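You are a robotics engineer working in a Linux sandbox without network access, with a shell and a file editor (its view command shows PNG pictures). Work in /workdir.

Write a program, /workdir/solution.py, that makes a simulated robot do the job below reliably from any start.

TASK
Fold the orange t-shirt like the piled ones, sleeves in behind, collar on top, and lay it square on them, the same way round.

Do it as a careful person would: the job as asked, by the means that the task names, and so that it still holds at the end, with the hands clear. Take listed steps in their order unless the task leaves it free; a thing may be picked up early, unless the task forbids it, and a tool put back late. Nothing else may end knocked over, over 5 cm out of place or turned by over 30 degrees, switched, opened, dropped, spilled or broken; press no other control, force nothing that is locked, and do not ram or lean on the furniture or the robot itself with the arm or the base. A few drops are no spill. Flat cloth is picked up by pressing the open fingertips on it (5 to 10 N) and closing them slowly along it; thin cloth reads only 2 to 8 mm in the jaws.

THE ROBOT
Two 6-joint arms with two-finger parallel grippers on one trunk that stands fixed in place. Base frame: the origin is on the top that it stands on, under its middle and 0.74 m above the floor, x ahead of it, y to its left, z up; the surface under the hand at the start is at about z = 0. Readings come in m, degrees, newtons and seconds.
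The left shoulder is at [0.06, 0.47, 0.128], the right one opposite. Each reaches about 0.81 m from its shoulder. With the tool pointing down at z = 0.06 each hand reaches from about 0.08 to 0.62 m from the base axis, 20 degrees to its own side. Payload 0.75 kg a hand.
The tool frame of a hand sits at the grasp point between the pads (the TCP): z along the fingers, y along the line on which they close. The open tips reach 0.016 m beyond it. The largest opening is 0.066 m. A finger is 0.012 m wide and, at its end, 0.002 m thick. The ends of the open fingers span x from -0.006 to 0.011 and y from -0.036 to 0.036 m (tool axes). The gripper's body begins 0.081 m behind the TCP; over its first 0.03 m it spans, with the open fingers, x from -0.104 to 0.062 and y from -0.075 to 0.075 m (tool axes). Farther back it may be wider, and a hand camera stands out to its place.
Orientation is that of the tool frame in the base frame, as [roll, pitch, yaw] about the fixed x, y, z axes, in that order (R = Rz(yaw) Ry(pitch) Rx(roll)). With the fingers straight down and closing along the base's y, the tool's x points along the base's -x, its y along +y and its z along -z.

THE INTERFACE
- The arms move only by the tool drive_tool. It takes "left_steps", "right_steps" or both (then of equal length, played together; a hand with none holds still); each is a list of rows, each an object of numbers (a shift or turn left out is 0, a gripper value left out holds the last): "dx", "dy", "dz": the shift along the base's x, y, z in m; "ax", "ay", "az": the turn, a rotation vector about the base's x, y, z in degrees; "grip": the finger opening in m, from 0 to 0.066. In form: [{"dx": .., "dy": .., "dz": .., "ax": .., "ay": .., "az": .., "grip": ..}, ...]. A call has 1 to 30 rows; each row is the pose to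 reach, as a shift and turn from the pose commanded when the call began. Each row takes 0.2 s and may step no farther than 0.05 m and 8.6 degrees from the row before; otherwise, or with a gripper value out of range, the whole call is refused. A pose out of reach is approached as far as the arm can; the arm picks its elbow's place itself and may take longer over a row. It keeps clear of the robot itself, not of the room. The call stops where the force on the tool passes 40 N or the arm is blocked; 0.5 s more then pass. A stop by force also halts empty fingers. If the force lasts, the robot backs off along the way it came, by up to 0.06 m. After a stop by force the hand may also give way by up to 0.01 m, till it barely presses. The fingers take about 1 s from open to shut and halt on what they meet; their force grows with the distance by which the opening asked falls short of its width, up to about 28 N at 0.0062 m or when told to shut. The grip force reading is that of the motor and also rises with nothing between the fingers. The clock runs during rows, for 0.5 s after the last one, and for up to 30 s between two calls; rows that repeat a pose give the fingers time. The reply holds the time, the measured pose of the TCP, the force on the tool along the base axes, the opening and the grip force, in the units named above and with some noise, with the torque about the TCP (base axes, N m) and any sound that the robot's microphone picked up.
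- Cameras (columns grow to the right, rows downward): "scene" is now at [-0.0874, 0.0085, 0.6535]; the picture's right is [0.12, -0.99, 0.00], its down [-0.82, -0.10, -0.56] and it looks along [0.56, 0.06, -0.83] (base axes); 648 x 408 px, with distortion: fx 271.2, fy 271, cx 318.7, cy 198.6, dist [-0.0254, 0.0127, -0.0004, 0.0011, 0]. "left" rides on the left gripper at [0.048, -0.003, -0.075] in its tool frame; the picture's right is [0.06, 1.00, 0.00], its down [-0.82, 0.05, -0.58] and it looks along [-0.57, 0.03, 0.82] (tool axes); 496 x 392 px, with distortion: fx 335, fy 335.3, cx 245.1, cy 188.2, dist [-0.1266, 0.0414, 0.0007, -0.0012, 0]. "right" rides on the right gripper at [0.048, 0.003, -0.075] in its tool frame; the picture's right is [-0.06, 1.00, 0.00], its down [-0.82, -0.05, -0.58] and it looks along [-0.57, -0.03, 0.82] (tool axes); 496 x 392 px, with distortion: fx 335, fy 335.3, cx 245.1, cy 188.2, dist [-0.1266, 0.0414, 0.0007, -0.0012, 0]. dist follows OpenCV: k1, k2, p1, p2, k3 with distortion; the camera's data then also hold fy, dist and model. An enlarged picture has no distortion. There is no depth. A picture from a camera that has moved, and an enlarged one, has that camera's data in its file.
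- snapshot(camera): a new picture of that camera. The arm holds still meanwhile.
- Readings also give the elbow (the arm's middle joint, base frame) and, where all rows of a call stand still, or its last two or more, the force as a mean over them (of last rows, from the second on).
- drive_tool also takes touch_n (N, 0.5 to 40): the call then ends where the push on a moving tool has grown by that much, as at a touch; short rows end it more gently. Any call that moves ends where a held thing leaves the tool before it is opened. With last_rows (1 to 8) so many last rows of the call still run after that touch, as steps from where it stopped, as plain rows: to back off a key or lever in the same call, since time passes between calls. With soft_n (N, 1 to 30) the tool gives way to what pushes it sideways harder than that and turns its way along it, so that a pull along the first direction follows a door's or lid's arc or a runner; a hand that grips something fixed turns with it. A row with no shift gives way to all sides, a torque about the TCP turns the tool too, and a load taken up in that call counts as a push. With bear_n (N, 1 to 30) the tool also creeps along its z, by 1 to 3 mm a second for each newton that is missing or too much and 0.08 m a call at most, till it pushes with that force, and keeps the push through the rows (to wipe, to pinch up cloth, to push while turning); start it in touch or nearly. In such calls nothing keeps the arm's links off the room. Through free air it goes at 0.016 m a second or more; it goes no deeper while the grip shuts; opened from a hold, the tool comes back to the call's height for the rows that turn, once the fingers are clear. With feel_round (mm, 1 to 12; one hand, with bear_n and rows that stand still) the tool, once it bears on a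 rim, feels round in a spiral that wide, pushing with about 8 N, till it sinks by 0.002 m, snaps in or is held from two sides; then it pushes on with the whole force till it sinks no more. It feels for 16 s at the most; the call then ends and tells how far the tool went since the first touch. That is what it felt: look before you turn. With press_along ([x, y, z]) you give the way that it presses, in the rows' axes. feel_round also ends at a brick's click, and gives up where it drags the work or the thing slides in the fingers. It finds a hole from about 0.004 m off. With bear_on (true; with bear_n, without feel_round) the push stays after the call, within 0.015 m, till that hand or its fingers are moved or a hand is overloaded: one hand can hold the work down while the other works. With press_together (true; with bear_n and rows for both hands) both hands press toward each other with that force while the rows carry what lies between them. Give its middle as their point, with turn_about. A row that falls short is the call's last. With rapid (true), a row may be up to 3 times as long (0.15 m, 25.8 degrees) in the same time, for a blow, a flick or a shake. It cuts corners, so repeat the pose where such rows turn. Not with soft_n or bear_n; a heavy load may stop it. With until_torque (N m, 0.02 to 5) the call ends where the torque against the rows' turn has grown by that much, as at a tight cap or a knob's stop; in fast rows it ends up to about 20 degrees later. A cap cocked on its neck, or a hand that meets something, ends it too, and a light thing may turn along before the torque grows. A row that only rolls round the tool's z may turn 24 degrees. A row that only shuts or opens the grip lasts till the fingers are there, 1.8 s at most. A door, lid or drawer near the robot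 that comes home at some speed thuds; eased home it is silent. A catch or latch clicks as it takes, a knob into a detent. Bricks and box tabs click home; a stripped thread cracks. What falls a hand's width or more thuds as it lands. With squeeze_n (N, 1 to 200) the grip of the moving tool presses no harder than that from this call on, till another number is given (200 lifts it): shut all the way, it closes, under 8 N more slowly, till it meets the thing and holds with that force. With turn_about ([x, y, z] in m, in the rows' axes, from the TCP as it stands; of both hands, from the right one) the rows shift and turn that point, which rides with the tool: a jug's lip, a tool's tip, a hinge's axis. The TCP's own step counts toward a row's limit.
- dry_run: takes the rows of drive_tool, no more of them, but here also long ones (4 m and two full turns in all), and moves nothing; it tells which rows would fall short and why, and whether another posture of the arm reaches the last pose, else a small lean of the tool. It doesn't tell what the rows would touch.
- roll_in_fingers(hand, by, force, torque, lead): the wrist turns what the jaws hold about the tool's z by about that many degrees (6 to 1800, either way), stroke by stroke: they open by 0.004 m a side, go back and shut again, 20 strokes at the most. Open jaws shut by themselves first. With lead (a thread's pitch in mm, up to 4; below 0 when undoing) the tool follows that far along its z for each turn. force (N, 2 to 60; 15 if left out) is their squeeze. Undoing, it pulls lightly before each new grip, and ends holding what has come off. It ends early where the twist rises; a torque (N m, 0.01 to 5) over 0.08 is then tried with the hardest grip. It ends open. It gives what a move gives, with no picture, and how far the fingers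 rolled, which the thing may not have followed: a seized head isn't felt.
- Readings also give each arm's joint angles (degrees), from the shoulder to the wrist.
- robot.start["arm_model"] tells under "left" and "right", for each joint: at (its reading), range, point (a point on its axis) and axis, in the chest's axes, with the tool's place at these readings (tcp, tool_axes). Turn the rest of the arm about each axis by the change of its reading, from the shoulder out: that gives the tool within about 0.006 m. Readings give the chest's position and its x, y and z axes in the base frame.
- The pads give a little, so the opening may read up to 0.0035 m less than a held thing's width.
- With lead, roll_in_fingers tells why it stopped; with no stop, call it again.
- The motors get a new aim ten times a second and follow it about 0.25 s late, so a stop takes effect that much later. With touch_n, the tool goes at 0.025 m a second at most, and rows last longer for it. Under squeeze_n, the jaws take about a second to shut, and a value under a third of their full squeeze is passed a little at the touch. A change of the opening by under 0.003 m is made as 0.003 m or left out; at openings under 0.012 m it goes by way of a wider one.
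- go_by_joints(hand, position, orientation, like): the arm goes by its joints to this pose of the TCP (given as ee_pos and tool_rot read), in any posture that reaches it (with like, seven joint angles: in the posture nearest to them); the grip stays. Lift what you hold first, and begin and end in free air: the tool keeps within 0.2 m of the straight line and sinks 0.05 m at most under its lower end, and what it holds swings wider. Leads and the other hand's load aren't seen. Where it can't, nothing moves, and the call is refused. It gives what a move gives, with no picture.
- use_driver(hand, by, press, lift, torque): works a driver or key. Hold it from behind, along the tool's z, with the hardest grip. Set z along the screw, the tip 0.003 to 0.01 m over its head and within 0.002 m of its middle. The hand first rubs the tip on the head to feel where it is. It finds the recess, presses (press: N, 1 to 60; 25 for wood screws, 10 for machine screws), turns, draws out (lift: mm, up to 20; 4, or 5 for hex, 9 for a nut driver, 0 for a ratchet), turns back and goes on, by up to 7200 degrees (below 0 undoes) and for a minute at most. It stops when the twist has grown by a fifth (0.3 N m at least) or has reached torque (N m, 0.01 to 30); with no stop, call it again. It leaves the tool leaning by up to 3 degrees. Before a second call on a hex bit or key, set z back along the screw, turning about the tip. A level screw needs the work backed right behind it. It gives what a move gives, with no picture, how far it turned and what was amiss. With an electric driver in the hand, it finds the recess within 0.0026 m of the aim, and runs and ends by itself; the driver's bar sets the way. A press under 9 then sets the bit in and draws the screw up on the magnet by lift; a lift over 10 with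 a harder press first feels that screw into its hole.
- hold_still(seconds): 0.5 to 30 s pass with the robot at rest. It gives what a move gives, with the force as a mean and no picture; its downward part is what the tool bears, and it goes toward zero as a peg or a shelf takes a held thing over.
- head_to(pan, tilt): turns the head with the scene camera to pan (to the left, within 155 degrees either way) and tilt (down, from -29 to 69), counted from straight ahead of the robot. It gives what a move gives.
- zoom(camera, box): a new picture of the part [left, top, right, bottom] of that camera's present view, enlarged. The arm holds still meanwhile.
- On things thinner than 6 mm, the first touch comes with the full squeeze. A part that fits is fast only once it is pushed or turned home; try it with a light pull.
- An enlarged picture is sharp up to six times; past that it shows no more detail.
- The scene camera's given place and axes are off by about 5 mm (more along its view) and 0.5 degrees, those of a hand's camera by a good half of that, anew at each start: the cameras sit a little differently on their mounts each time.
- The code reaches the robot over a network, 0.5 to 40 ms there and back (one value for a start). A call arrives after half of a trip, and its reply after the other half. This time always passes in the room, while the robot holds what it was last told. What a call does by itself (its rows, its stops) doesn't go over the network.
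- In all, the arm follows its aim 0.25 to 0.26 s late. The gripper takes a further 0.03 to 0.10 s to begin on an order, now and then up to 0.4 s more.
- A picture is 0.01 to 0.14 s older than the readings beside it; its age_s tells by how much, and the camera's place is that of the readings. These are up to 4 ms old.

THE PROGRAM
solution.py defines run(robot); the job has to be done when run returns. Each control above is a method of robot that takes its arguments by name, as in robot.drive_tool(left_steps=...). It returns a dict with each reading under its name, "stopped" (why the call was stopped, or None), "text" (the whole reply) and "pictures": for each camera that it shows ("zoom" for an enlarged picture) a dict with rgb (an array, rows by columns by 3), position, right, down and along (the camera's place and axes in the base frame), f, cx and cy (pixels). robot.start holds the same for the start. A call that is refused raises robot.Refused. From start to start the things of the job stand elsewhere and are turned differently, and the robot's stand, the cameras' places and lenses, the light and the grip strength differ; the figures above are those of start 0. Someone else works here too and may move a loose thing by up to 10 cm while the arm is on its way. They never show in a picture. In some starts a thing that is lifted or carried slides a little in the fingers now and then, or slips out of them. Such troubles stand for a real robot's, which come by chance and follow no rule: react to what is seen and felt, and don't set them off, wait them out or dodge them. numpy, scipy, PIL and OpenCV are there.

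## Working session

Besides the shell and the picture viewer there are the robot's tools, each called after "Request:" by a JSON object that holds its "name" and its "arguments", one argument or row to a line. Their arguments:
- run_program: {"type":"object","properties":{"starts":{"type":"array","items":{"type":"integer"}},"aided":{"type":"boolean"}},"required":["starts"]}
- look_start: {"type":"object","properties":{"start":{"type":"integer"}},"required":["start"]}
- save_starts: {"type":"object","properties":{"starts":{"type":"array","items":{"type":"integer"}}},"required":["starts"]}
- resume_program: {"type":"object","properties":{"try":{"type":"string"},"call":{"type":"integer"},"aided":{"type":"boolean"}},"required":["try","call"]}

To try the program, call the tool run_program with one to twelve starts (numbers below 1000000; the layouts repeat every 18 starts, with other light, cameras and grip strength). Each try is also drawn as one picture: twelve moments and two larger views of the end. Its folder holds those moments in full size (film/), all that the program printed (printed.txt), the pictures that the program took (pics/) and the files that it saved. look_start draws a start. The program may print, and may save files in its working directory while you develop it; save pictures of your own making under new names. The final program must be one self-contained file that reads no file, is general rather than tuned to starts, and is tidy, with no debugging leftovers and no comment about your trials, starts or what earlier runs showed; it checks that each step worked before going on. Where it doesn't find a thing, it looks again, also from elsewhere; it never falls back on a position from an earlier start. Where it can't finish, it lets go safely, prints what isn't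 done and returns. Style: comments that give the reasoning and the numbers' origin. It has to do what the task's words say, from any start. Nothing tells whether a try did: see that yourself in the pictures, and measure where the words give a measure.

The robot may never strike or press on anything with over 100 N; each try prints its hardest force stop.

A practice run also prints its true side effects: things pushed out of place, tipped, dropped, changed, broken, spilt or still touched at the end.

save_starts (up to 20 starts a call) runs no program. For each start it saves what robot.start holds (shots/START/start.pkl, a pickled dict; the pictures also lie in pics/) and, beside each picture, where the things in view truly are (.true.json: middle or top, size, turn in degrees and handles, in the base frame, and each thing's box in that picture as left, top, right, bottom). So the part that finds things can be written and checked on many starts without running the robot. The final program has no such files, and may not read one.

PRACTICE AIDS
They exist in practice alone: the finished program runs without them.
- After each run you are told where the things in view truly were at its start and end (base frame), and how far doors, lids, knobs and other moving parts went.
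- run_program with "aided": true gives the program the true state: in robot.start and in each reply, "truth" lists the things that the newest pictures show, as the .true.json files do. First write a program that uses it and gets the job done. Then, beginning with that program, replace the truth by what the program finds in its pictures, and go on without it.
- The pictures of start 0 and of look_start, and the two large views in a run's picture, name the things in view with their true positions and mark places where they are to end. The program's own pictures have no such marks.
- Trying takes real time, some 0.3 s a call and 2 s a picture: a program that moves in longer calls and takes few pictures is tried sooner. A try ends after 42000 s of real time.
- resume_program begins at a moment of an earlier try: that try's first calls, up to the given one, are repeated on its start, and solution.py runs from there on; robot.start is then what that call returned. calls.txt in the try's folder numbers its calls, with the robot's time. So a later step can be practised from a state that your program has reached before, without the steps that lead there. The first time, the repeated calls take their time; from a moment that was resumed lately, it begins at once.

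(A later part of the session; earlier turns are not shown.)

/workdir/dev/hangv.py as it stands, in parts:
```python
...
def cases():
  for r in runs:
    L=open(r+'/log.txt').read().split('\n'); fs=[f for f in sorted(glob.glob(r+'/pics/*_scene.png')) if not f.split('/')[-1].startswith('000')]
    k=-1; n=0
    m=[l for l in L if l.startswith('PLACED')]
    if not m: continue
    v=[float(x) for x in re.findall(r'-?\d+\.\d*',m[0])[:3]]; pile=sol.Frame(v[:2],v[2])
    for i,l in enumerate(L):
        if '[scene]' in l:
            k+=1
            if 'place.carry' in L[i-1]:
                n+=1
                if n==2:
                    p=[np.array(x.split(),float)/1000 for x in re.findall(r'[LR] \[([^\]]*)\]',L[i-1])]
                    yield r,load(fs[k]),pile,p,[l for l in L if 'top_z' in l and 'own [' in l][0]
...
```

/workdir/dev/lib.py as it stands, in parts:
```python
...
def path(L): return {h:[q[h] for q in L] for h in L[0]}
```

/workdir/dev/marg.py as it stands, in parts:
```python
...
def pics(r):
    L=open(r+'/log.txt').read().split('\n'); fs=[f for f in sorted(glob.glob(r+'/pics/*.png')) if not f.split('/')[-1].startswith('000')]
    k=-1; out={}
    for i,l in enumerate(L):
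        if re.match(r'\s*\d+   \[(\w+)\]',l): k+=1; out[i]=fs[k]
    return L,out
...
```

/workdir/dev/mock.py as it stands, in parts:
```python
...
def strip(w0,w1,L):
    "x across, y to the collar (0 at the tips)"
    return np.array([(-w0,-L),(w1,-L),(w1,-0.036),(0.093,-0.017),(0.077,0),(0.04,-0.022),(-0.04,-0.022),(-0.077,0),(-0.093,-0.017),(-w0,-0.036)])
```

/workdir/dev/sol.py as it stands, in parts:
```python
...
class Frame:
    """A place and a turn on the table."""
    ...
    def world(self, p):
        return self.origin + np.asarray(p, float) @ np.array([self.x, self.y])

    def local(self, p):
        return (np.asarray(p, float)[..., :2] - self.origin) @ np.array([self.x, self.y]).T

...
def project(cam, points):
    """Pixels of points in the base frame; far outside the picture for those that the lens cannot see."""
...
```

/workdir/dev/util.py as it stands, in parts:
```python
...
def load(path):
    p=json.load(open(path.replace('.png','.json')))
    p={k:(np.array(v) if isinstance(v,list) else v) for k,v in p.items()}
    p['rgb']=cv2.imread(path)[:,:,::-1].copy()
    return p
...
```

View /workdir/view/g.png

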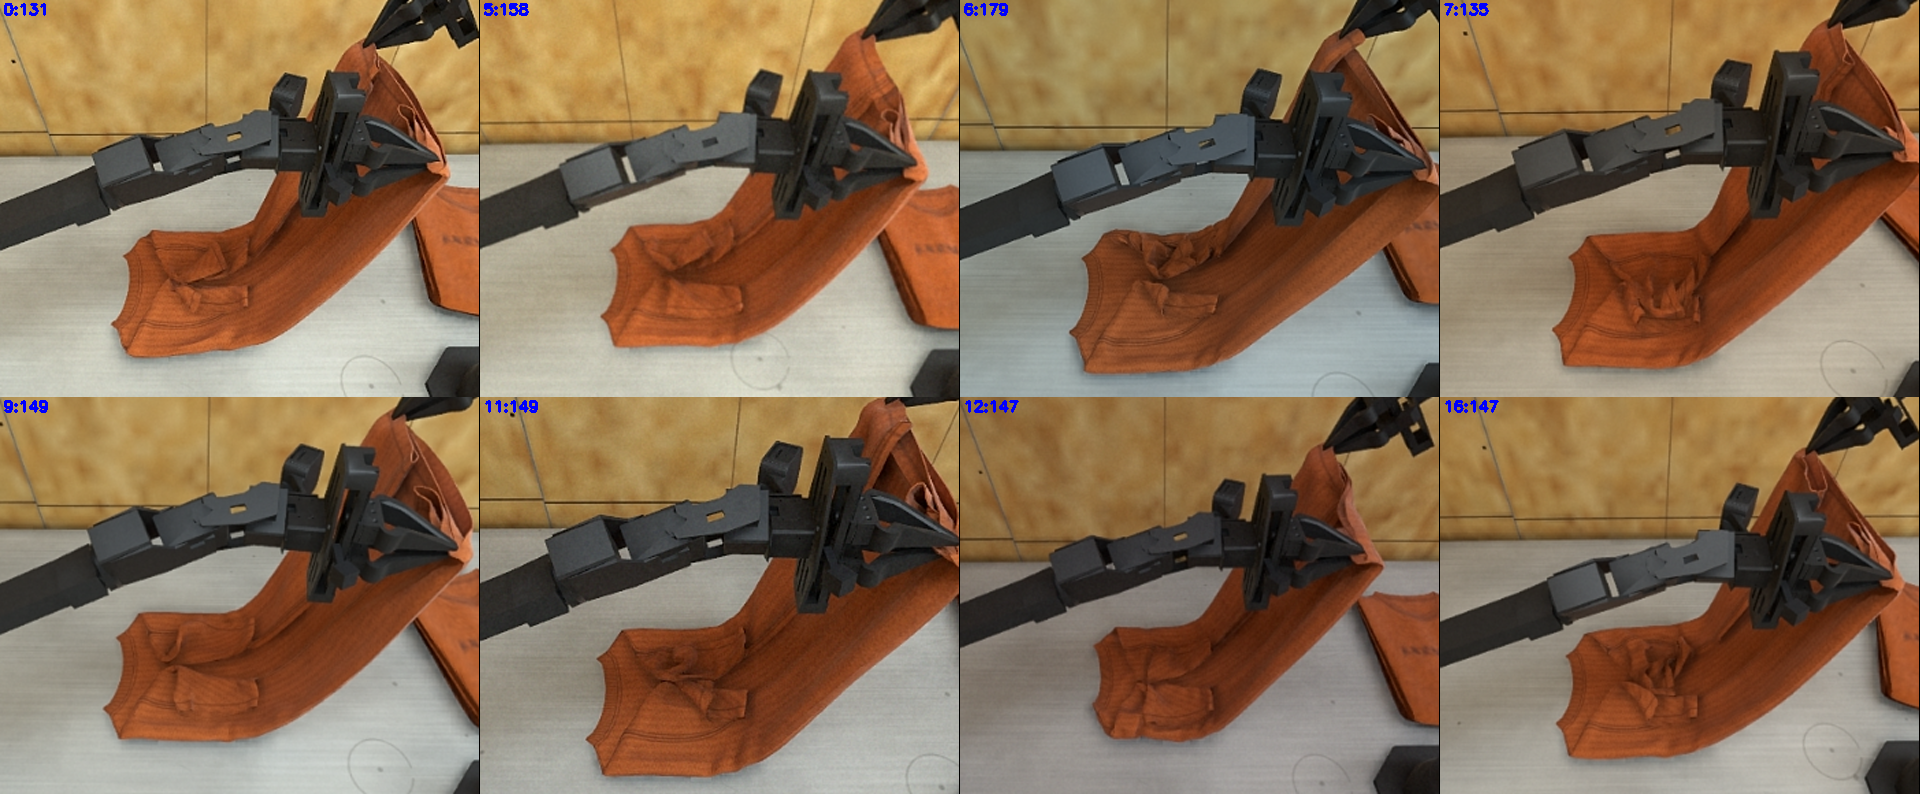

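```bash
cd /workdir; for s in 2 4 10 33 1 14 12; do echo "== $s"; awk '/place.grasp/{exit} {a[NR]=$0} END{for(i=NR-22;i<=NR;i++)print a[i]}' runs/017_start$s/log.txt | grep -E 'far |aim |Shape|bear' | cut -c1-170; done; python dev/marg.py 017 >/dev/null
```

```text
== 2
Shape Frame([0.317 0.257], 12.1) length 0.339 widths 0.297 0.313 collar->low 0.135 ->high 0.162 notch 0.021 area 0.099
171 grasp.aim              t=207.9 (5801s) L [495 124 145] Fz -1.2 w 65.9/0 | R [150  16 142] Fz -0.2 w 65.9/0 
  far left None 0.002
  far right 0.039 0.007
175 grasp.aim              t=209.2 (5809s) L [486 133  58] Fz -0.7 w 65.9/0 | R [183  50  54] Fz 0.4 w 65.9/0 
  aim left near -0.001 tilt 0.6 along None
  aim right near -0.003 tilt 1.7 along 0.044
180 touch_down.bear        t=213.1 (5967s) L [461 134  20] Fz 10.5 w 49.9/0 | R [238  85  19] Fz 8.1 w 50.2/1 
== 4
Shape Frame([0.309 0.253], 13.5) length 0.334 widths 0.315 0.310 collar->low 0.182 ->high 0.132 notch 0.020 area 0.100
161 grasp.aim              t=204.2 (5784s) L [505 135 148] Fz -0.6 w 65.9/0 | R [153  16 142] Fz 0.0 w 65.9/0 
  far left None 0.009
  far right 0.066 0.01
165 grasp.aim              t=205.6 (5793s) L [489 129  59] Fz 2.0 w 65.9/0 | R [183  48  54] Fz 0.8 w 65.9/0 
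  aim left near None tilt 0.0 along None
  aim right near -0.001 tilt 0.6 along 0.061
170 touch_down.bear        t=209.2 (5953s) L [443 116  23] Fz 12.6 w 49.2/0 | R [249  89  25] Fz 6.8 w 50.0/0 
== 10
Shape Frame([0.322 0.247], 14.1) length 0.330 widths 0.311 0.336 collar->low 0.144 ->high 0.167 notch 0.021 area 0.103
158 grasp.aim              t=204.9 (5699s) L [502 121 148] Fz -1.2 w 65.9/0 | R [153   6 137] Fz -0.9 w 65.3/0 
  far left None 0.005
  far right 0.082 -0.013
162 grasp.aim              t=206.4 (5707s) L [493 127  60] Fz 0.5 w 65.9/0 | R [189  63  53] Fz 0.7 w 65.3/0 
  aim left near -0.004 tilt 2.3 along None
  aim right near 0.001 tilt -0.6 along 0.091
167 touch_down.bear        t=210.2 (5847s) L [449 124  21] Fz 2.0 w 50.2/0 | R [242  98  23] Fz 15.2 w 51.0/2 
168 touch_down.bear        t=211.3 (5902s) L [449 124  20] Fz 14.4 w 48.6/0 | R [242  98  23] Fz 8.0 w 50.8/0 
169 touch_down.bear        t=212.5 (5955s) L [449 124  20] Fz 9.8 w 49.1/0 | R [242  98  23] Fz 7.2 w 50.5/0 
== 33
Shape Frame([0.32  0.256], 11.2) length 0.325 widths 0.292 0.289 collar->low 0.137 ->high 0.155 notch 0.018 area 0.092
160 grasp.aim              t=202.8 (5963s) L [507 137 145] Fz -1.3 w 66.0/0 | R [162  16 140] Fz -0.4 w 65.8/0 
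  far left None -0.019
  far right 0.056 -0.0
164 grasp.aim              t=204.2 (5972s) L [478 154  60] Fz 1.1 w 66.0/0 | R [198  60  55] Fz 0.6 w 65.8/0 
  aim left near 0.009 tilt -5.2 along None
  aim right near -0.001 tilt 0.6 along 0.044
169 touch_down.bear        t=208.3 (6180s) L [433 130  25] Fz 12.4 w 49.0/0 | R [273 103  24] Fz 7.4 w 50.0/0 
== 1
Shape Frame([0.314 0.247], 14.1) length 0.338 widths 0.291 0.311 collar->low 0.160 ->high 0.131 notch 0.020 area 0.097
155 grasp.aim              t=200.3 (5663s) L [479 106 150] Fz -1.1 w 66.0/0 | R [147  11 141] Fz -0.2 w 66.0/0 
  far left 0.021 -0.012
  far right 0.039 -0.014
159 grasp.aim              t=201.6 (5672s) L [454 124  60] Fz -0.1 w 66.0/0 | R [179  65  53] Fz 0.5 w 66.0/0 
  aim left near -0.0 tilt 0.0 along 0.047
  aim right near 0.001 tilt -0.6 along 0.043
164 touch_down.bear        t=205.2 (5830s) L [431 127  21] Fz 5.8 w 49.6/0 | R [233  97  23] Fz 8.8 w 50.3/1 
== 14
Shape Frame([0.316 0.248], 13.6) length 0.340 widths 0.308 0.314 collar->low 0.154 ->high 0.154 notch 0.018 area 0.101
166 grasp.aim              t=206.4 (6169s) L [475 102 146] Fz -1.1 w 66.1/0 | R [149  10 141] Fz -0.4 w 65.4/0 
  far left 0.018 -0.001
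  far right 0.055 -0.008
170 grasp.aim              t=207.7 (6176s) L [459 115  58] Fz -0.7 w 66.1/0 | R [181  62  56] Fz 0.4 w 65.4/0 
  aim left near -0.002 tilt 1.1 along 0.039
  aim right near 0.001 tilt -0.6 along 0.052
175 touch_down.bear        t=211.1 (6354s) L [428 115  20] Fz 6.3 w 49.8/0 | R [228  92  26] Fz 13.2 w 50.2/2 
176 touch_down.bear        t=212.2 (6428s) L [428 115  20] Fz 5.8 w 49.8/0 | R [228  91  26] Fz 7.8 w 49.8/0 
== 12
Shape Frame([0.315 0.258], 12.3) length 0.335 widths 0.312 0.318 collar->low 0.157 ->high 0.155 notch 0.020 area 0.101
217 grasp.aim              t=245.3 (6773s) L [510 143 146] Fz -0.6 w 65.9/0 | R [151  10 138] Fz -0.1 w 65.9/0 
  far left 0.058 0.003
  far right 0.044 0.001
221 grasp.aim              t=246.7 (6784s) L [490 142  59] Fz 0.3 w 65.9/0 | R [200  54  54] Fz 0.5 w 65.9/0 
  aim left near 0.004 tilt -2.3 along 0.06
  aim right near -0.001 tilt 0.6 along 0.066
226 touch_down.bear        t=250.3 (6965s) L [448 124  24] Fz 14.4 w 49.1/0 | R [254  94  19] Fz 8.6 w 50.2/1 
227 touch_down.bear        t=251.4 (7033s) L [448 125  24] Fz 7.2 w 49.7/0 | R [254  94  19] Fz 10.4 w 50.2/0 
```

View /workdir/view/t.png

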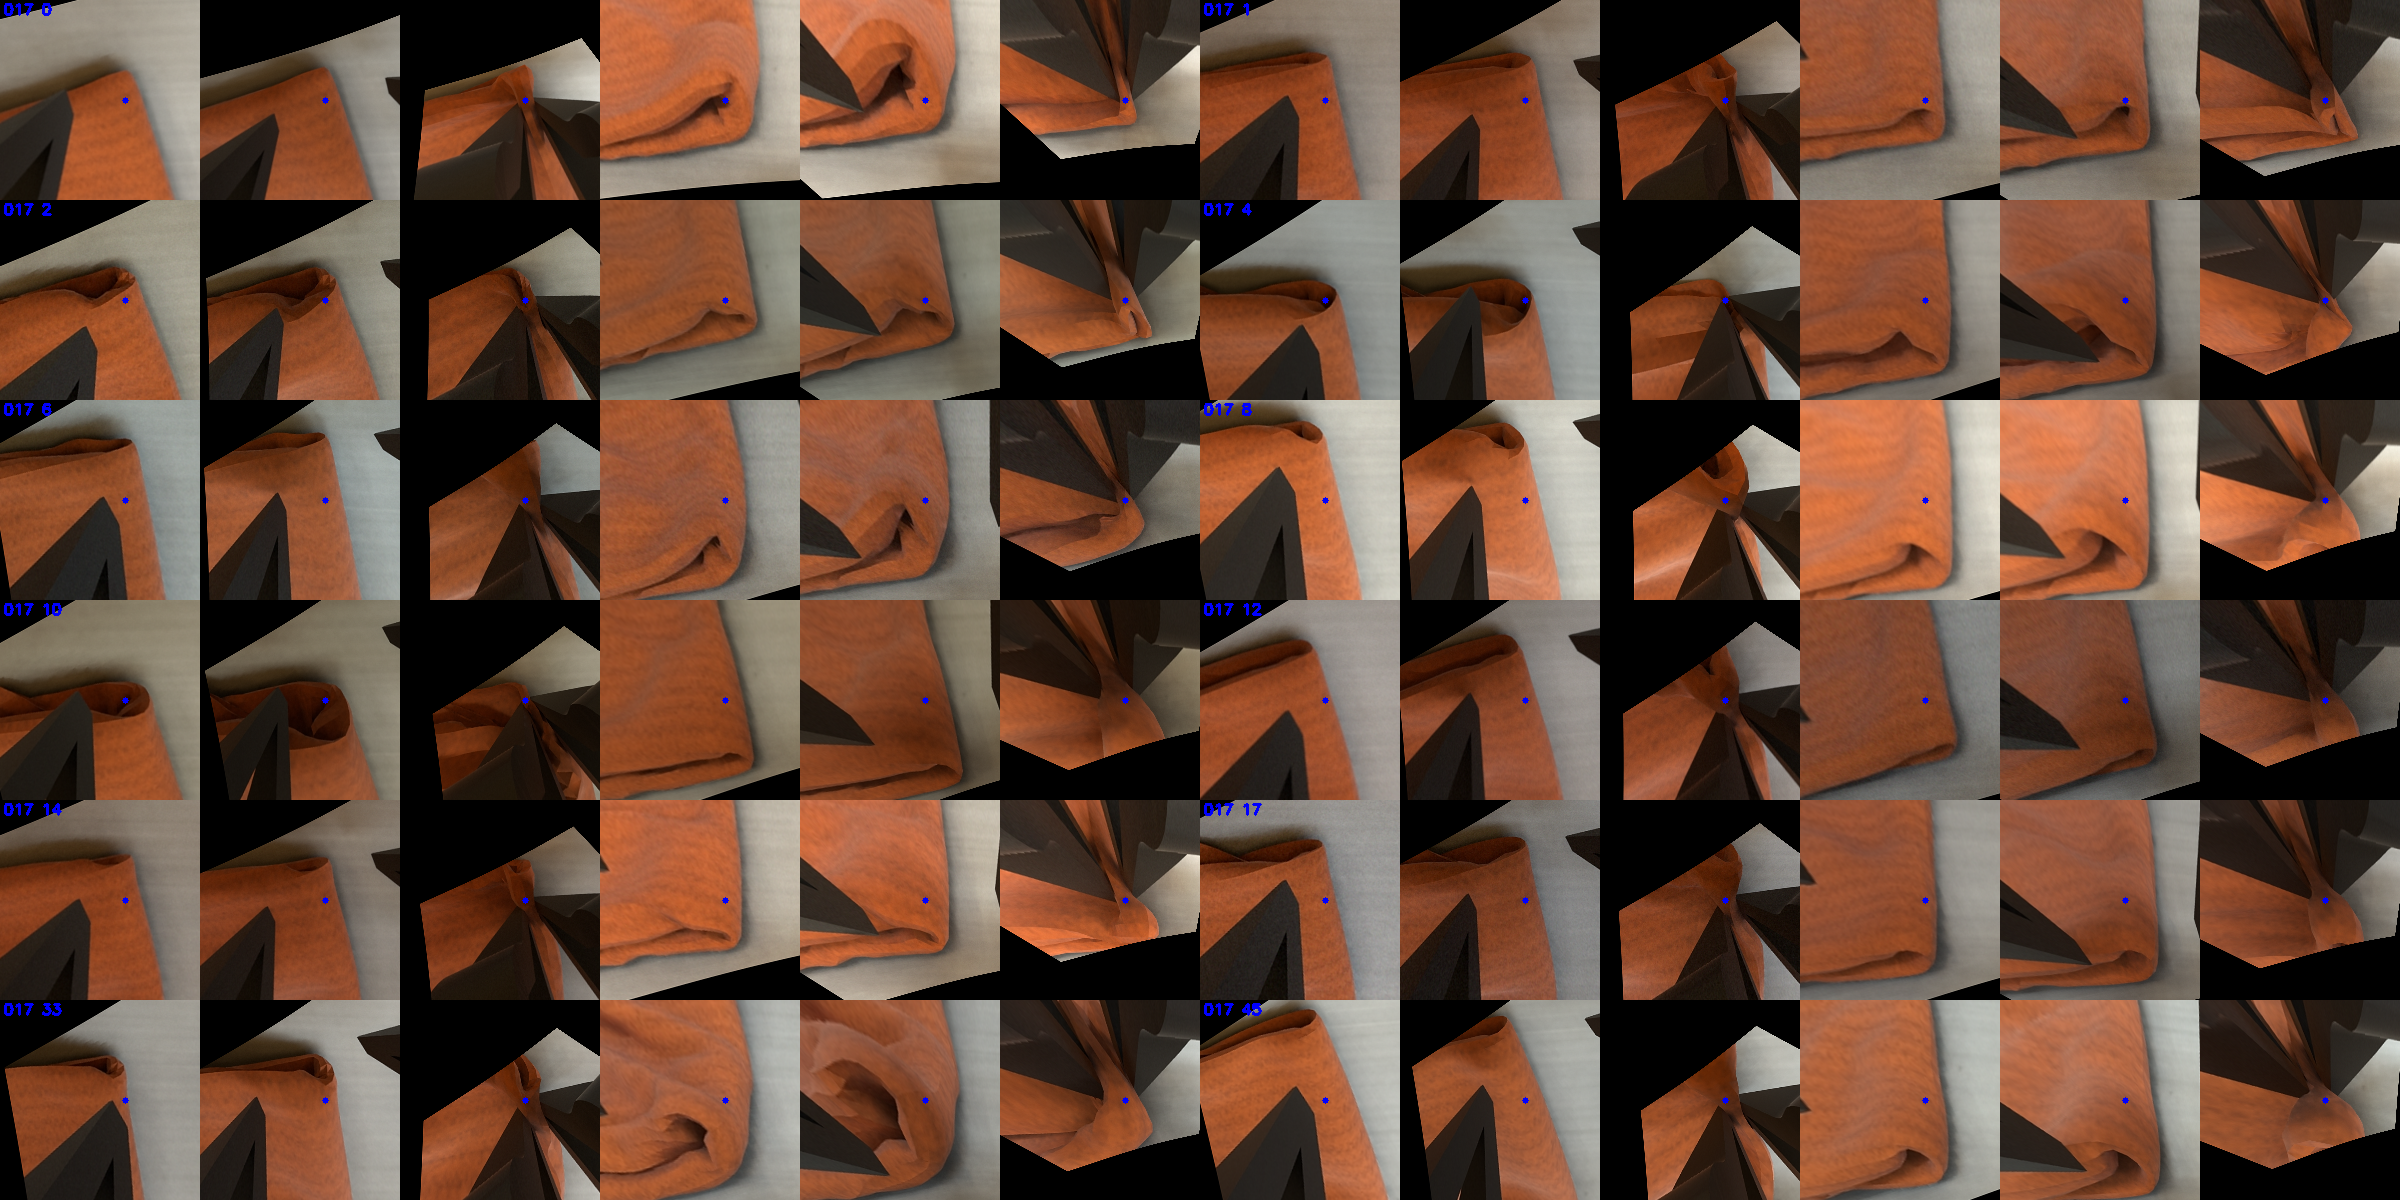

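```bash
cd /workdir; cat > dev/skew.py <<'EOF'
import sys,glob,re,ast,numpy as np
sys.path.insert(0,'/workdir/dev')
import sol
for no in sys.argv[1:]:
  for r in sorted(glob.glob(f'/workdir/runs/{no}_*'),key=lambda r:int(re.findall(r'start(\d+)',r)[0])):
    L=open(r+'/log.txt').read().split('\n'); g=[i for i,l in enumerate(L) if 'halve.grasp' in l]
    if not g: continue
    g=g[-1]; sh=[i for i,l in enumerate(L[:g]) if l.startswith('Shape')][-1]
    m=re.search(r'Frame\(\[\s*(\S+)\s+(\S+)\s*\], (\S+)\)',L[sh]); fr=sol.Frame((float(m[1]),float(m[2])),float(m[3]))
    P=lambda l:np.array([fr.local(np.array(x.split(),float)/1000) for x in re.findall(r'[LR] \[([^\]]*)\]',l)])*1000
    p=P(L[g]); st=[l for l in L[g:] if 'strays' in l]
    c=[P(l) for l in L[g:] if 'halve.carry' in l]
    txt=f"{no} {re.findall(r'start(.*)',r)[0]:3s} skew {p[1,1]-p[0,1]:4.0f} span {p[1,0]-p[0,0]:4.0f} then skew/span {[(int(q[1,1]-q[0,1]),int(q[1,0]-q[0,0])) for q in c]} stray {st[0].split()[-1] if st else ''}"
    if 'TRUE' in L[sh+1]:
        t=ast.literal_eval(L[sh+1].split('TRUE')[1].strip()); k=fr.local(np.array(t['corners']))*1000; k=k[k[:,1]<0]; k=k[np.argsort(k[:,0])]
        o=fr.local(np.array(t['own_corners']))*1000; o=o[o[:,1]<-200]; 
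        txt+=f' true hem {np.round(k).astype(int).tolist()} hands {np.round(p).astype(int).tolist()} own {np.round(o).astype(int).tolist()}'
    print(txt)
EOF
python dev/skew.py 017 019
```

```text
017 0   skew   -3 span  238 then skew/span [(-24, 239), (-1, 231), (2, 236)] stray 2.8 true hem [[-144, -319], [130, -315]] hands [[-123, -320], [115, -322]] own [[55, -313], [-62, -314]]
017 1   skew   -1 span  216 then skew/span [(-20, 218), (-4, 209), (4, 214)] stray 2.9 true hem [[-140, -317], [117, -331]] hands [[-112, -318], [105, -319]] own [[26, -319], [-40, -303]]
017 2   skew   -3 span  229 then skew/span [(-19, 237), (9, 214), (17, 226)] stray 6.4 true hem [[-134, -335], [132, -324]] hands [[-108, -329], [121, -332]] own [[47, -312], [-43, -328]]
017 4   skew  -11 span  240 then skew/span [(-22, 241), (1, 236), (11, 235)] stray 4.6 true hem [[-154, -319], [114, -344]] hands [[-138, -324], [102, -335]] own [[33, -338], [-65, -307]]
017 6   skew  -14 span  230 then skew/span [(-16, 229), (19, 222), (36, 225)] stray 10.1 true hem [[-136, -319], [133, -332]] hands [[-114, -317], [116, -331]] own [[44, -331], [-51, -317]]
017 8   skew    0 span  228 then skew/span [(-23, 236), (4, 218), (7, 223)] stray 4.2 true hem [[-132, -330], [137, -331]] hands [[-108, -332], [120, -332]] own [[39, -323], [-42, -320]]
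017 10  skew   -0 span  232 then skew/span [(-21, 236), (-22, 227), (-15, 231)] stray -2.1 true hem [[-157, -334], [117, -342]] hands [[-136, -335], [96, -335]] own [[14, -337], [-57, -331]]
017 12  skew    4 span  226 then skew/span [(-17, 233), (7, 217), (18, 221)] stray 6.6 true hem [[-123, -339], [149, -320]] hands [[-90, -331], [136, -327]] own [[83, -315], [-31, -336]]
017 14  skew    5 span  232 then skew/span [(-21, 233), (-4, 227), (4, 231)] stray 2.8 true hem [[-138, -297], [132, -302]] hands [[-123, -299], [109, -295]] own [[50, -297], [-54, -285]]
017 17  skew    3 span  222 then skew/span [(-21, 228), (16, 211), (21, 221)] stray 8.2 true hem [[-136, -315], [129, -328]] hands [[-110, -319], [113, -315]] own [[25, -318], [-42, -312]]
017 33  skew   -1 span  210 then skew/span [(-21, 212), (19, 198), (23, 202)] stray 9.5 true hem [[-128, -319], [129, -317]] hands [[-92, -309], [117, -310]] own [[20, -311], [-43, -313]]
017 45  skew   13 span  235 then skew/span [(-23, 240), (-19, 224), (-11, 230)] stray -1.0 true hem [[-138, -317], [124, -328]] hands [[-129, -334], [106, -320]] own [[29, -325], [-50, -314]]
019 0   skew  -15 span  222 then skew/span [(-23, 225), (4, 217), (10, 221)] stray 4.8 true hem [[-133, -329], [127, -335]] hands [[-110, -323], [112, -338]] own [[33, -320], [-52, -327]]
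019 2   skew    3 span  217 then skew/span [(-22, 224), (-17, 206), (-10, 218)] stray -1.1 true hem [[-133, -335], [134, -333]] hands [[-101, -336], [116, -333]] own [[32, -329], [-57, -339]]
019 3   skew   15 span  216 then skew/span [(-22, 217), (-25, 203), (-13, 212)] stray -2.6 true hem [[-136, -314], [126, -313]] hands [[-107, -317], [108, -303]] own [[10, -307], [-49, -321]]
019 5   skew   -7 span  215 then skew/span [(-18, 220), (-16, 207), (-6, 212)] stray -0.5 true hem [[-134, -332], [119, -337]] hands [[-111, -329], [104, -336]] own [[20, -320], [-60, -323]]
019 6   skew  -14 span  226 then skew/span [(-22, 222), (5, 223), (16, 222)] stray 5.7 true hem [[-135, -329], [131, -341]] hands [[-115, -326], [111, -340]] own [[105, -340], [-51, -329]]
019 7   skew   -5 span  216 then skew/span [(-18, 223), (-1, 206), (9, 213)] stray 4.6 true hem [[-138, -317], [118, -322]] hands [[-110, -313], [106, -319]] own [[19, -312], [-45, -318]]
019 9   skew   30 span  228 then skew/span [(-17, 228), (-31, 214), (-21, 224)] stray -3.5 true hem [[-122, -341], [115, -336]] hands [[-122, -356], [106, -326]] own [[13, -326], [-50, -339]]
019 11  skew   -4 span  236 then skew/span [(-19, 240), (5, 229), (9, 228)] stray 4.4 true hem [[-129, -313], [137, -317]] hands [[-111, -308], [125, -312]] own [[39, -311], [-46, -314]]
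019 12  skew   -3 span  221 then skew/span [(-23, 222), (7, 214), (13, 219)] stray 5.8 true hem [[-124, -333], [143, -333]] hands [[-91, -328], [130, -331]] own [[25, -326], [-47, -334]]
019 13  skew   -4 span  195 then skew/span [(-18, 199), (-7, 191), (1, 195)] stray 2.2 true hem [[-125, -333], [124, -332]] hands [[-94, -329], [101, -333]] own [[15, -317], [-31, -322]]
019 15  skew   -1 span  220 then skew/span [(-22, 222), (-2, 209), (7, 225)] stray 3.4 true hem [[-142, -320], [124, -320]] hands [[-111, -313], [110, -314]] own [[15, -309], [-61, -314]]
019 16  skew  -10 span  232 then skew/span [(-22, 229), (4, 229), (8, 228)] stray 4.9 true hem [[-146, -311], [129, -300]] hands [[-125, -299], [107, -308]] own [[25, -306], [-79, -315]]
```

```bash
cd /workdir; cat > dev/apex.py <<'EOF'
import sys,glob,re,ast
sys.path.insert(0,'/workdir/dev')
from util import *
import sol
from marg import pics
# apex.py runno.. : the towed strip at the apex of halve and the packet after it, drawn in the turned frame
ims=[]
for no in sys.argv[1:]:
  for r in sorted(glob.glob(f'/workdir/runs/{no}_*'),key=lambda r:int(re.findall(r'start(\d+)',r)[0])):
    L,F=pics(r); g=[i for i,l in enumerate(L) if 'halve.grasp' in l]
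    if not g: continue
    g=g[-1]; sh=[i for i,l in enumerate(L[:g]) if l.startswith('Shape')][-1]
    a=float(re.search(r'\], (\S+)\)',L[sh])[1]); st=float([l for l in L[g:] if 'strays' in l][0].split()[-1])
    c=[i for i in range(g,len(L)) if 'halve.carry' in L[i]]
    p=np.array([np.array(x.split(),float)/1000 for x in re.findall(r'[LR] \[([^\]]*)\]',L[c[0]])])
    fr=sol.Frame(p.mean(0),a+st); sc=[F[i] for i in F if i>c[0] and 'scene' in F[i]]; col=[]
    for f,z in((sc[0],0.012),(sc[1],0.02)):
        cam=load(f); res=0.0014
        X,Y=np.meshgrid(np.arange(0.19,-0.19,-res),np.arange(0.46,0.0,-res),indexing='ij')
        uv=np.nan_to_num(project(cam,np.dstack([fr.world(np.stack([X,Y],-1)),np.full_like(X,z)])),nan=-10).astype(np.float32)
        im=cv2.remap(cam['rgb'],uv[...,0],uv[...,1],cv2.INTER_CUBIC)[:,:,::-1].copy()
        for x in(-0.138,0,0.138): im[int((0.19-x)/res),::4]=(255,0,0)
        col.append(im)
    cv2.putText(col[0],f"{no} {re.findall(r'start(.*)',r)[0]} stray {st}",(3,16),0,0.55,(255,0,0),2); ims.append(np.vstack(col))
while len(ims)%6: ims.append(np.zeros_like(ims[0]))
cv2.imwrite('/workdir/view/t.png',np.vstack([np.hstack(ims[i:i+6]) for i in range(0,len(ims),6)]))
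EOF
python dev/apex.py 017 019
```

```text
(no output)
```

View /workdir/view/t.png

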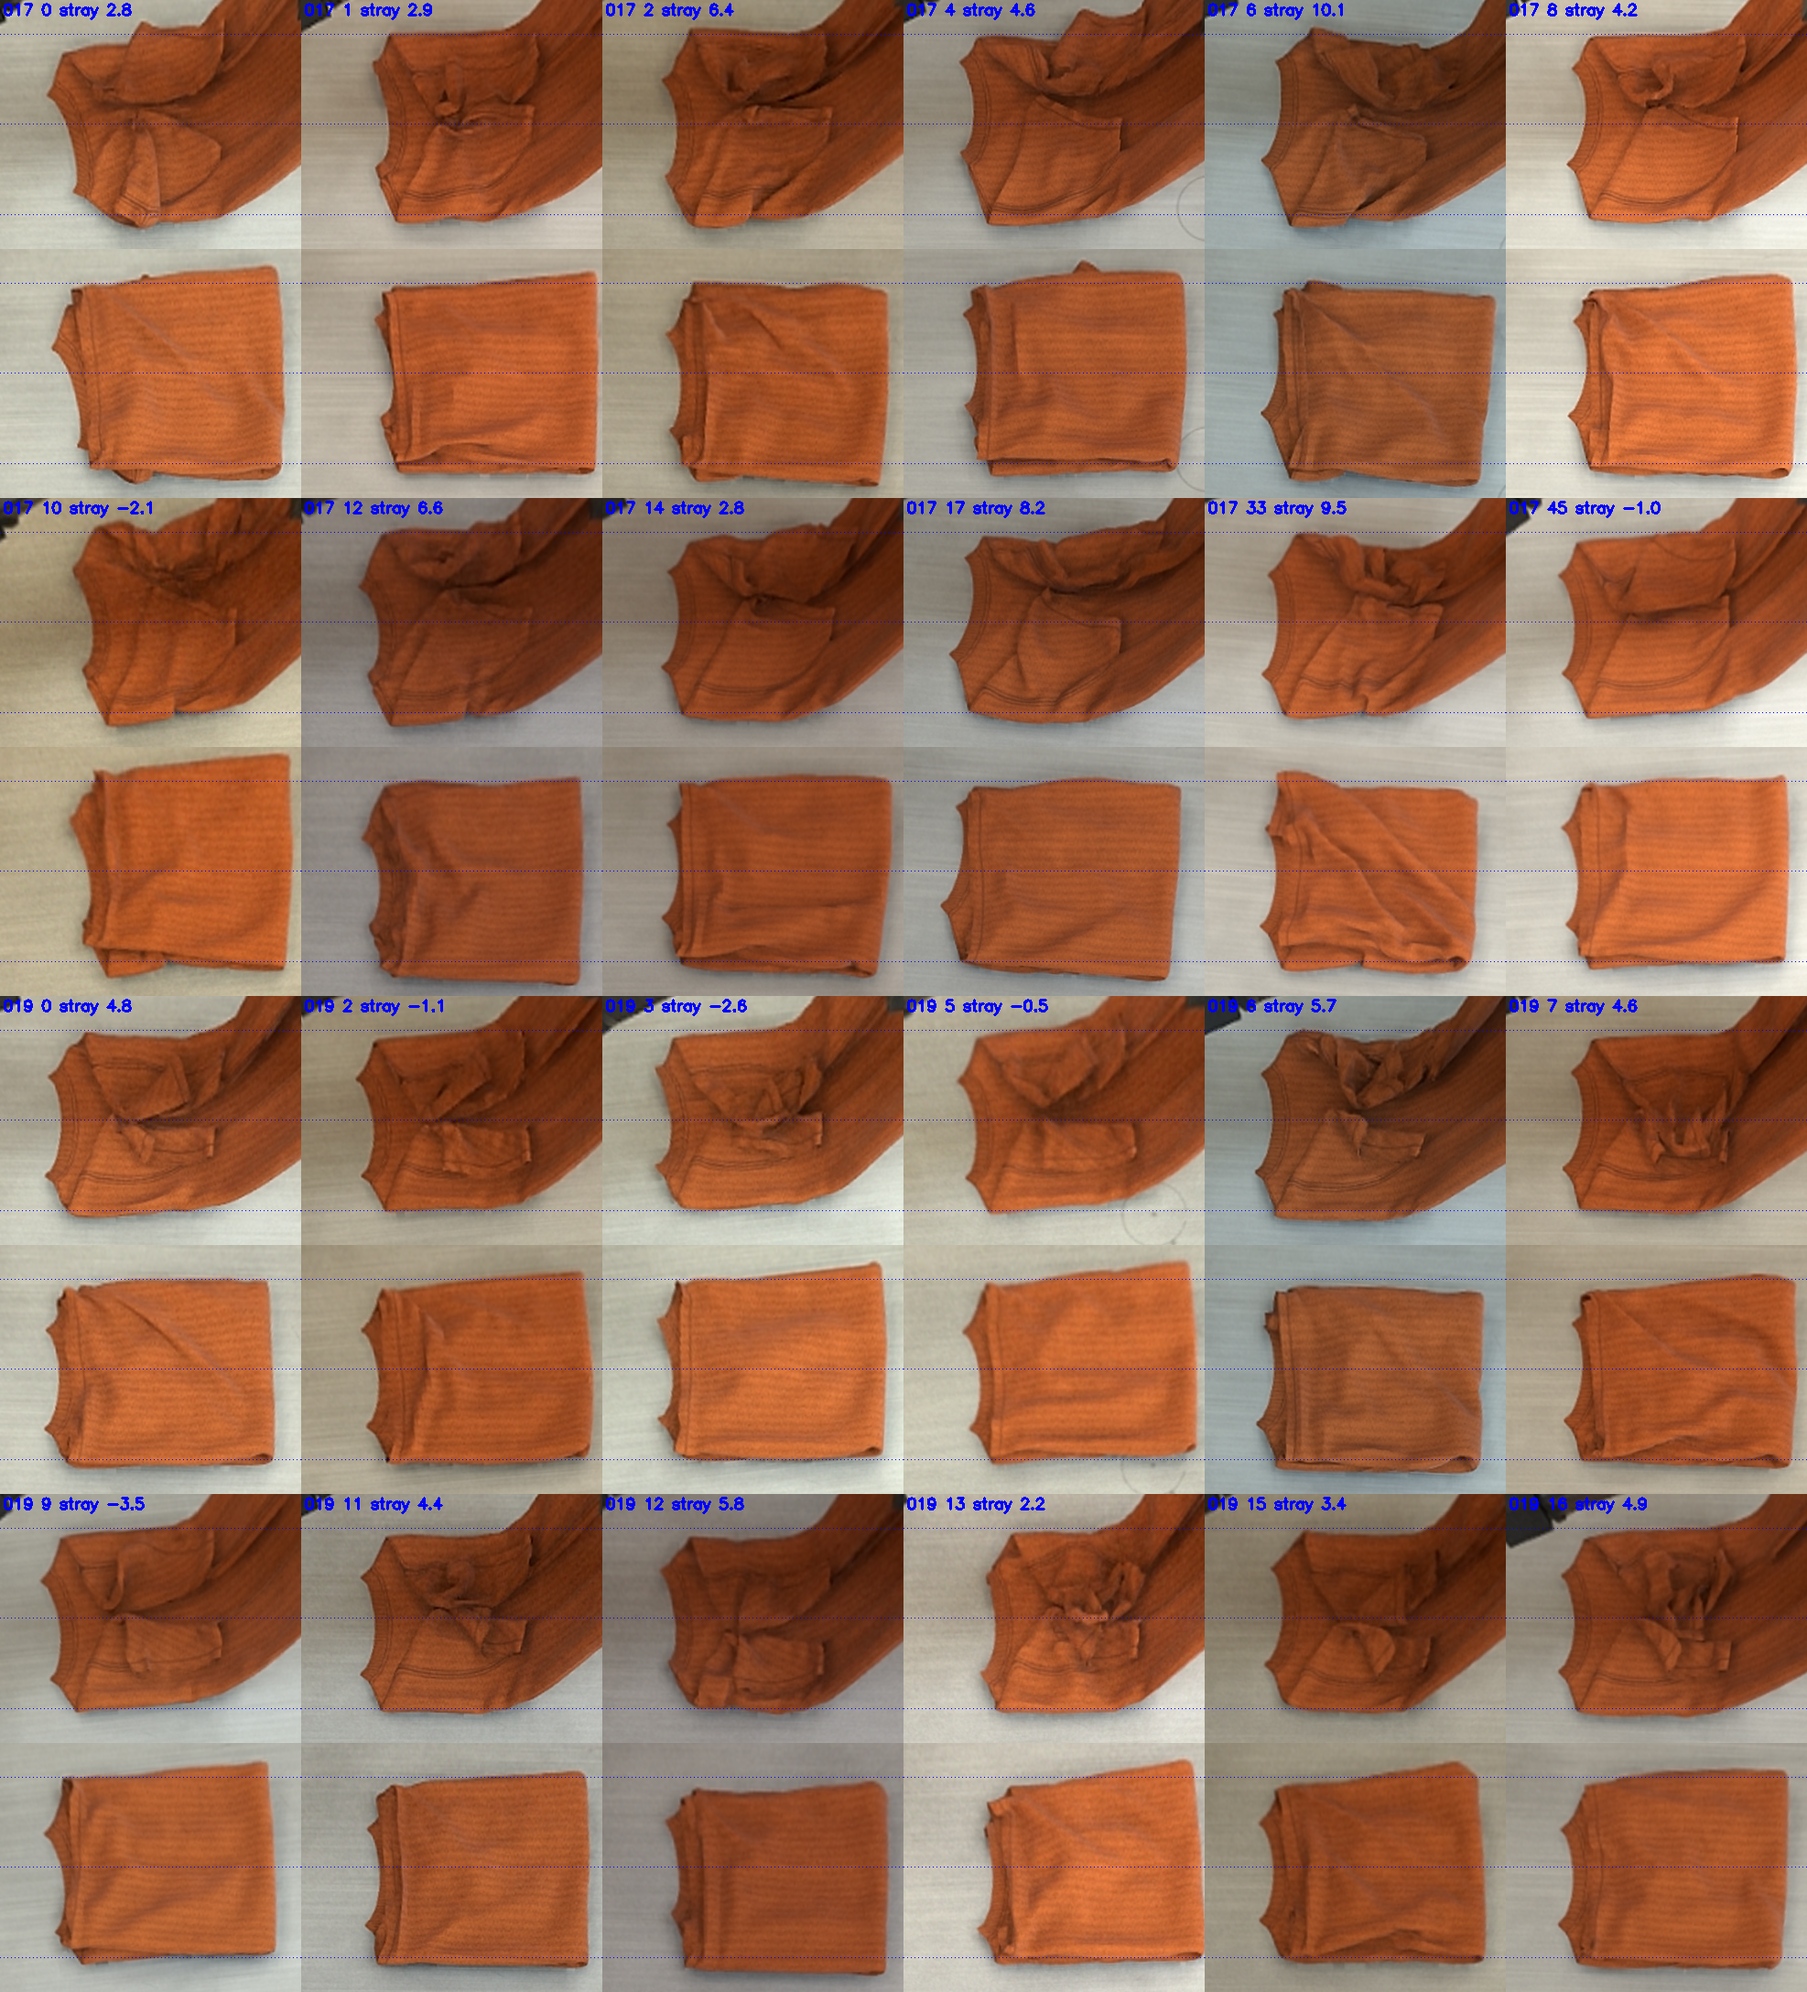

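```bash
cd /workdir; cat > dev/topv.py <<'EOF'
import sys,glob,re,ast
sys.path.insert(0,'/workdir/dev')
from util import *
import sol
# topv.py runno cam z [starts] : the placed shirt from that hand's last picture, redrawn in the pile's frame (collar up)
no,h,z=sys.argv[1],sys.argv[2],float(sys.argv[3]); ims=[]
for r in sorted(glob.glob(f'/workdir/runs/{no}_*'),key=lambda r:int(re.findall(r'start(\d+)',r)[0])):
    n=re.findall(r'start(\d+)',r)[0]
    if len(sys.argv)>4 and n not in sys.argv[4].split(','): continue
    L=open(r+'/log.txt').read().split('\n'); m=[l for l in L if l.startswith('PLACED')]
    fs=sorted(glob.glob(r+'/pics/*.png')); k=[i for i,f in enumerate(fs) if 'zoom' in f]
    if not m or not k: continue
    v=[float(x) for x in re.findall(r'-?\d+\.\d*',m[0])[:3]]; pile=sol.Frame(v[:2],v[2])
    cam=load([f for f in fs[k[-1]:] if h in f.split('/')[-1]][0]); res=0.00095
    X,Y=np.meshgrid(np.arange(0.23,-0.24,-res),np.arange(0.2,-0.22,-res),indexing='ij')
    uv=np.nan_to_num(project(cam,np.dstack([pile.world(np.stack([X,Y],-1)),np.full_like(X,z)])),nan=-10).astype(np.float32)
    im=cv2.remap(cam['rgb'],uv[...,0],uv[...,1],cv2.INTER_CUBIC)[:,:,::-1].copy()
    for y in(-0.14,0,0.14): im[::5,int((0.2-y)/res)]=(255,0,0)
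    for x in(-0.184,0.176): im[int((0.23-x)/res),::5]=(255,0,0)
    cv2.putText(im,n,(5,20),0,0.7,(255,0,0),2); ims.append(im)
while len(ims)%4: ims.append(np.zeros_like(ims[0]))
cv2.imwrite('/workdir/view/t.png',np.vstack([np.hstack(ims[i:i+4]) for i in range(0,len(ims),4)]))
EOF
python dev/topv.py 019 right 0.055; cp view/t.png view/t2.png; python dev/topv.py 019 zoom 0.06
```

```text
(no output)
```

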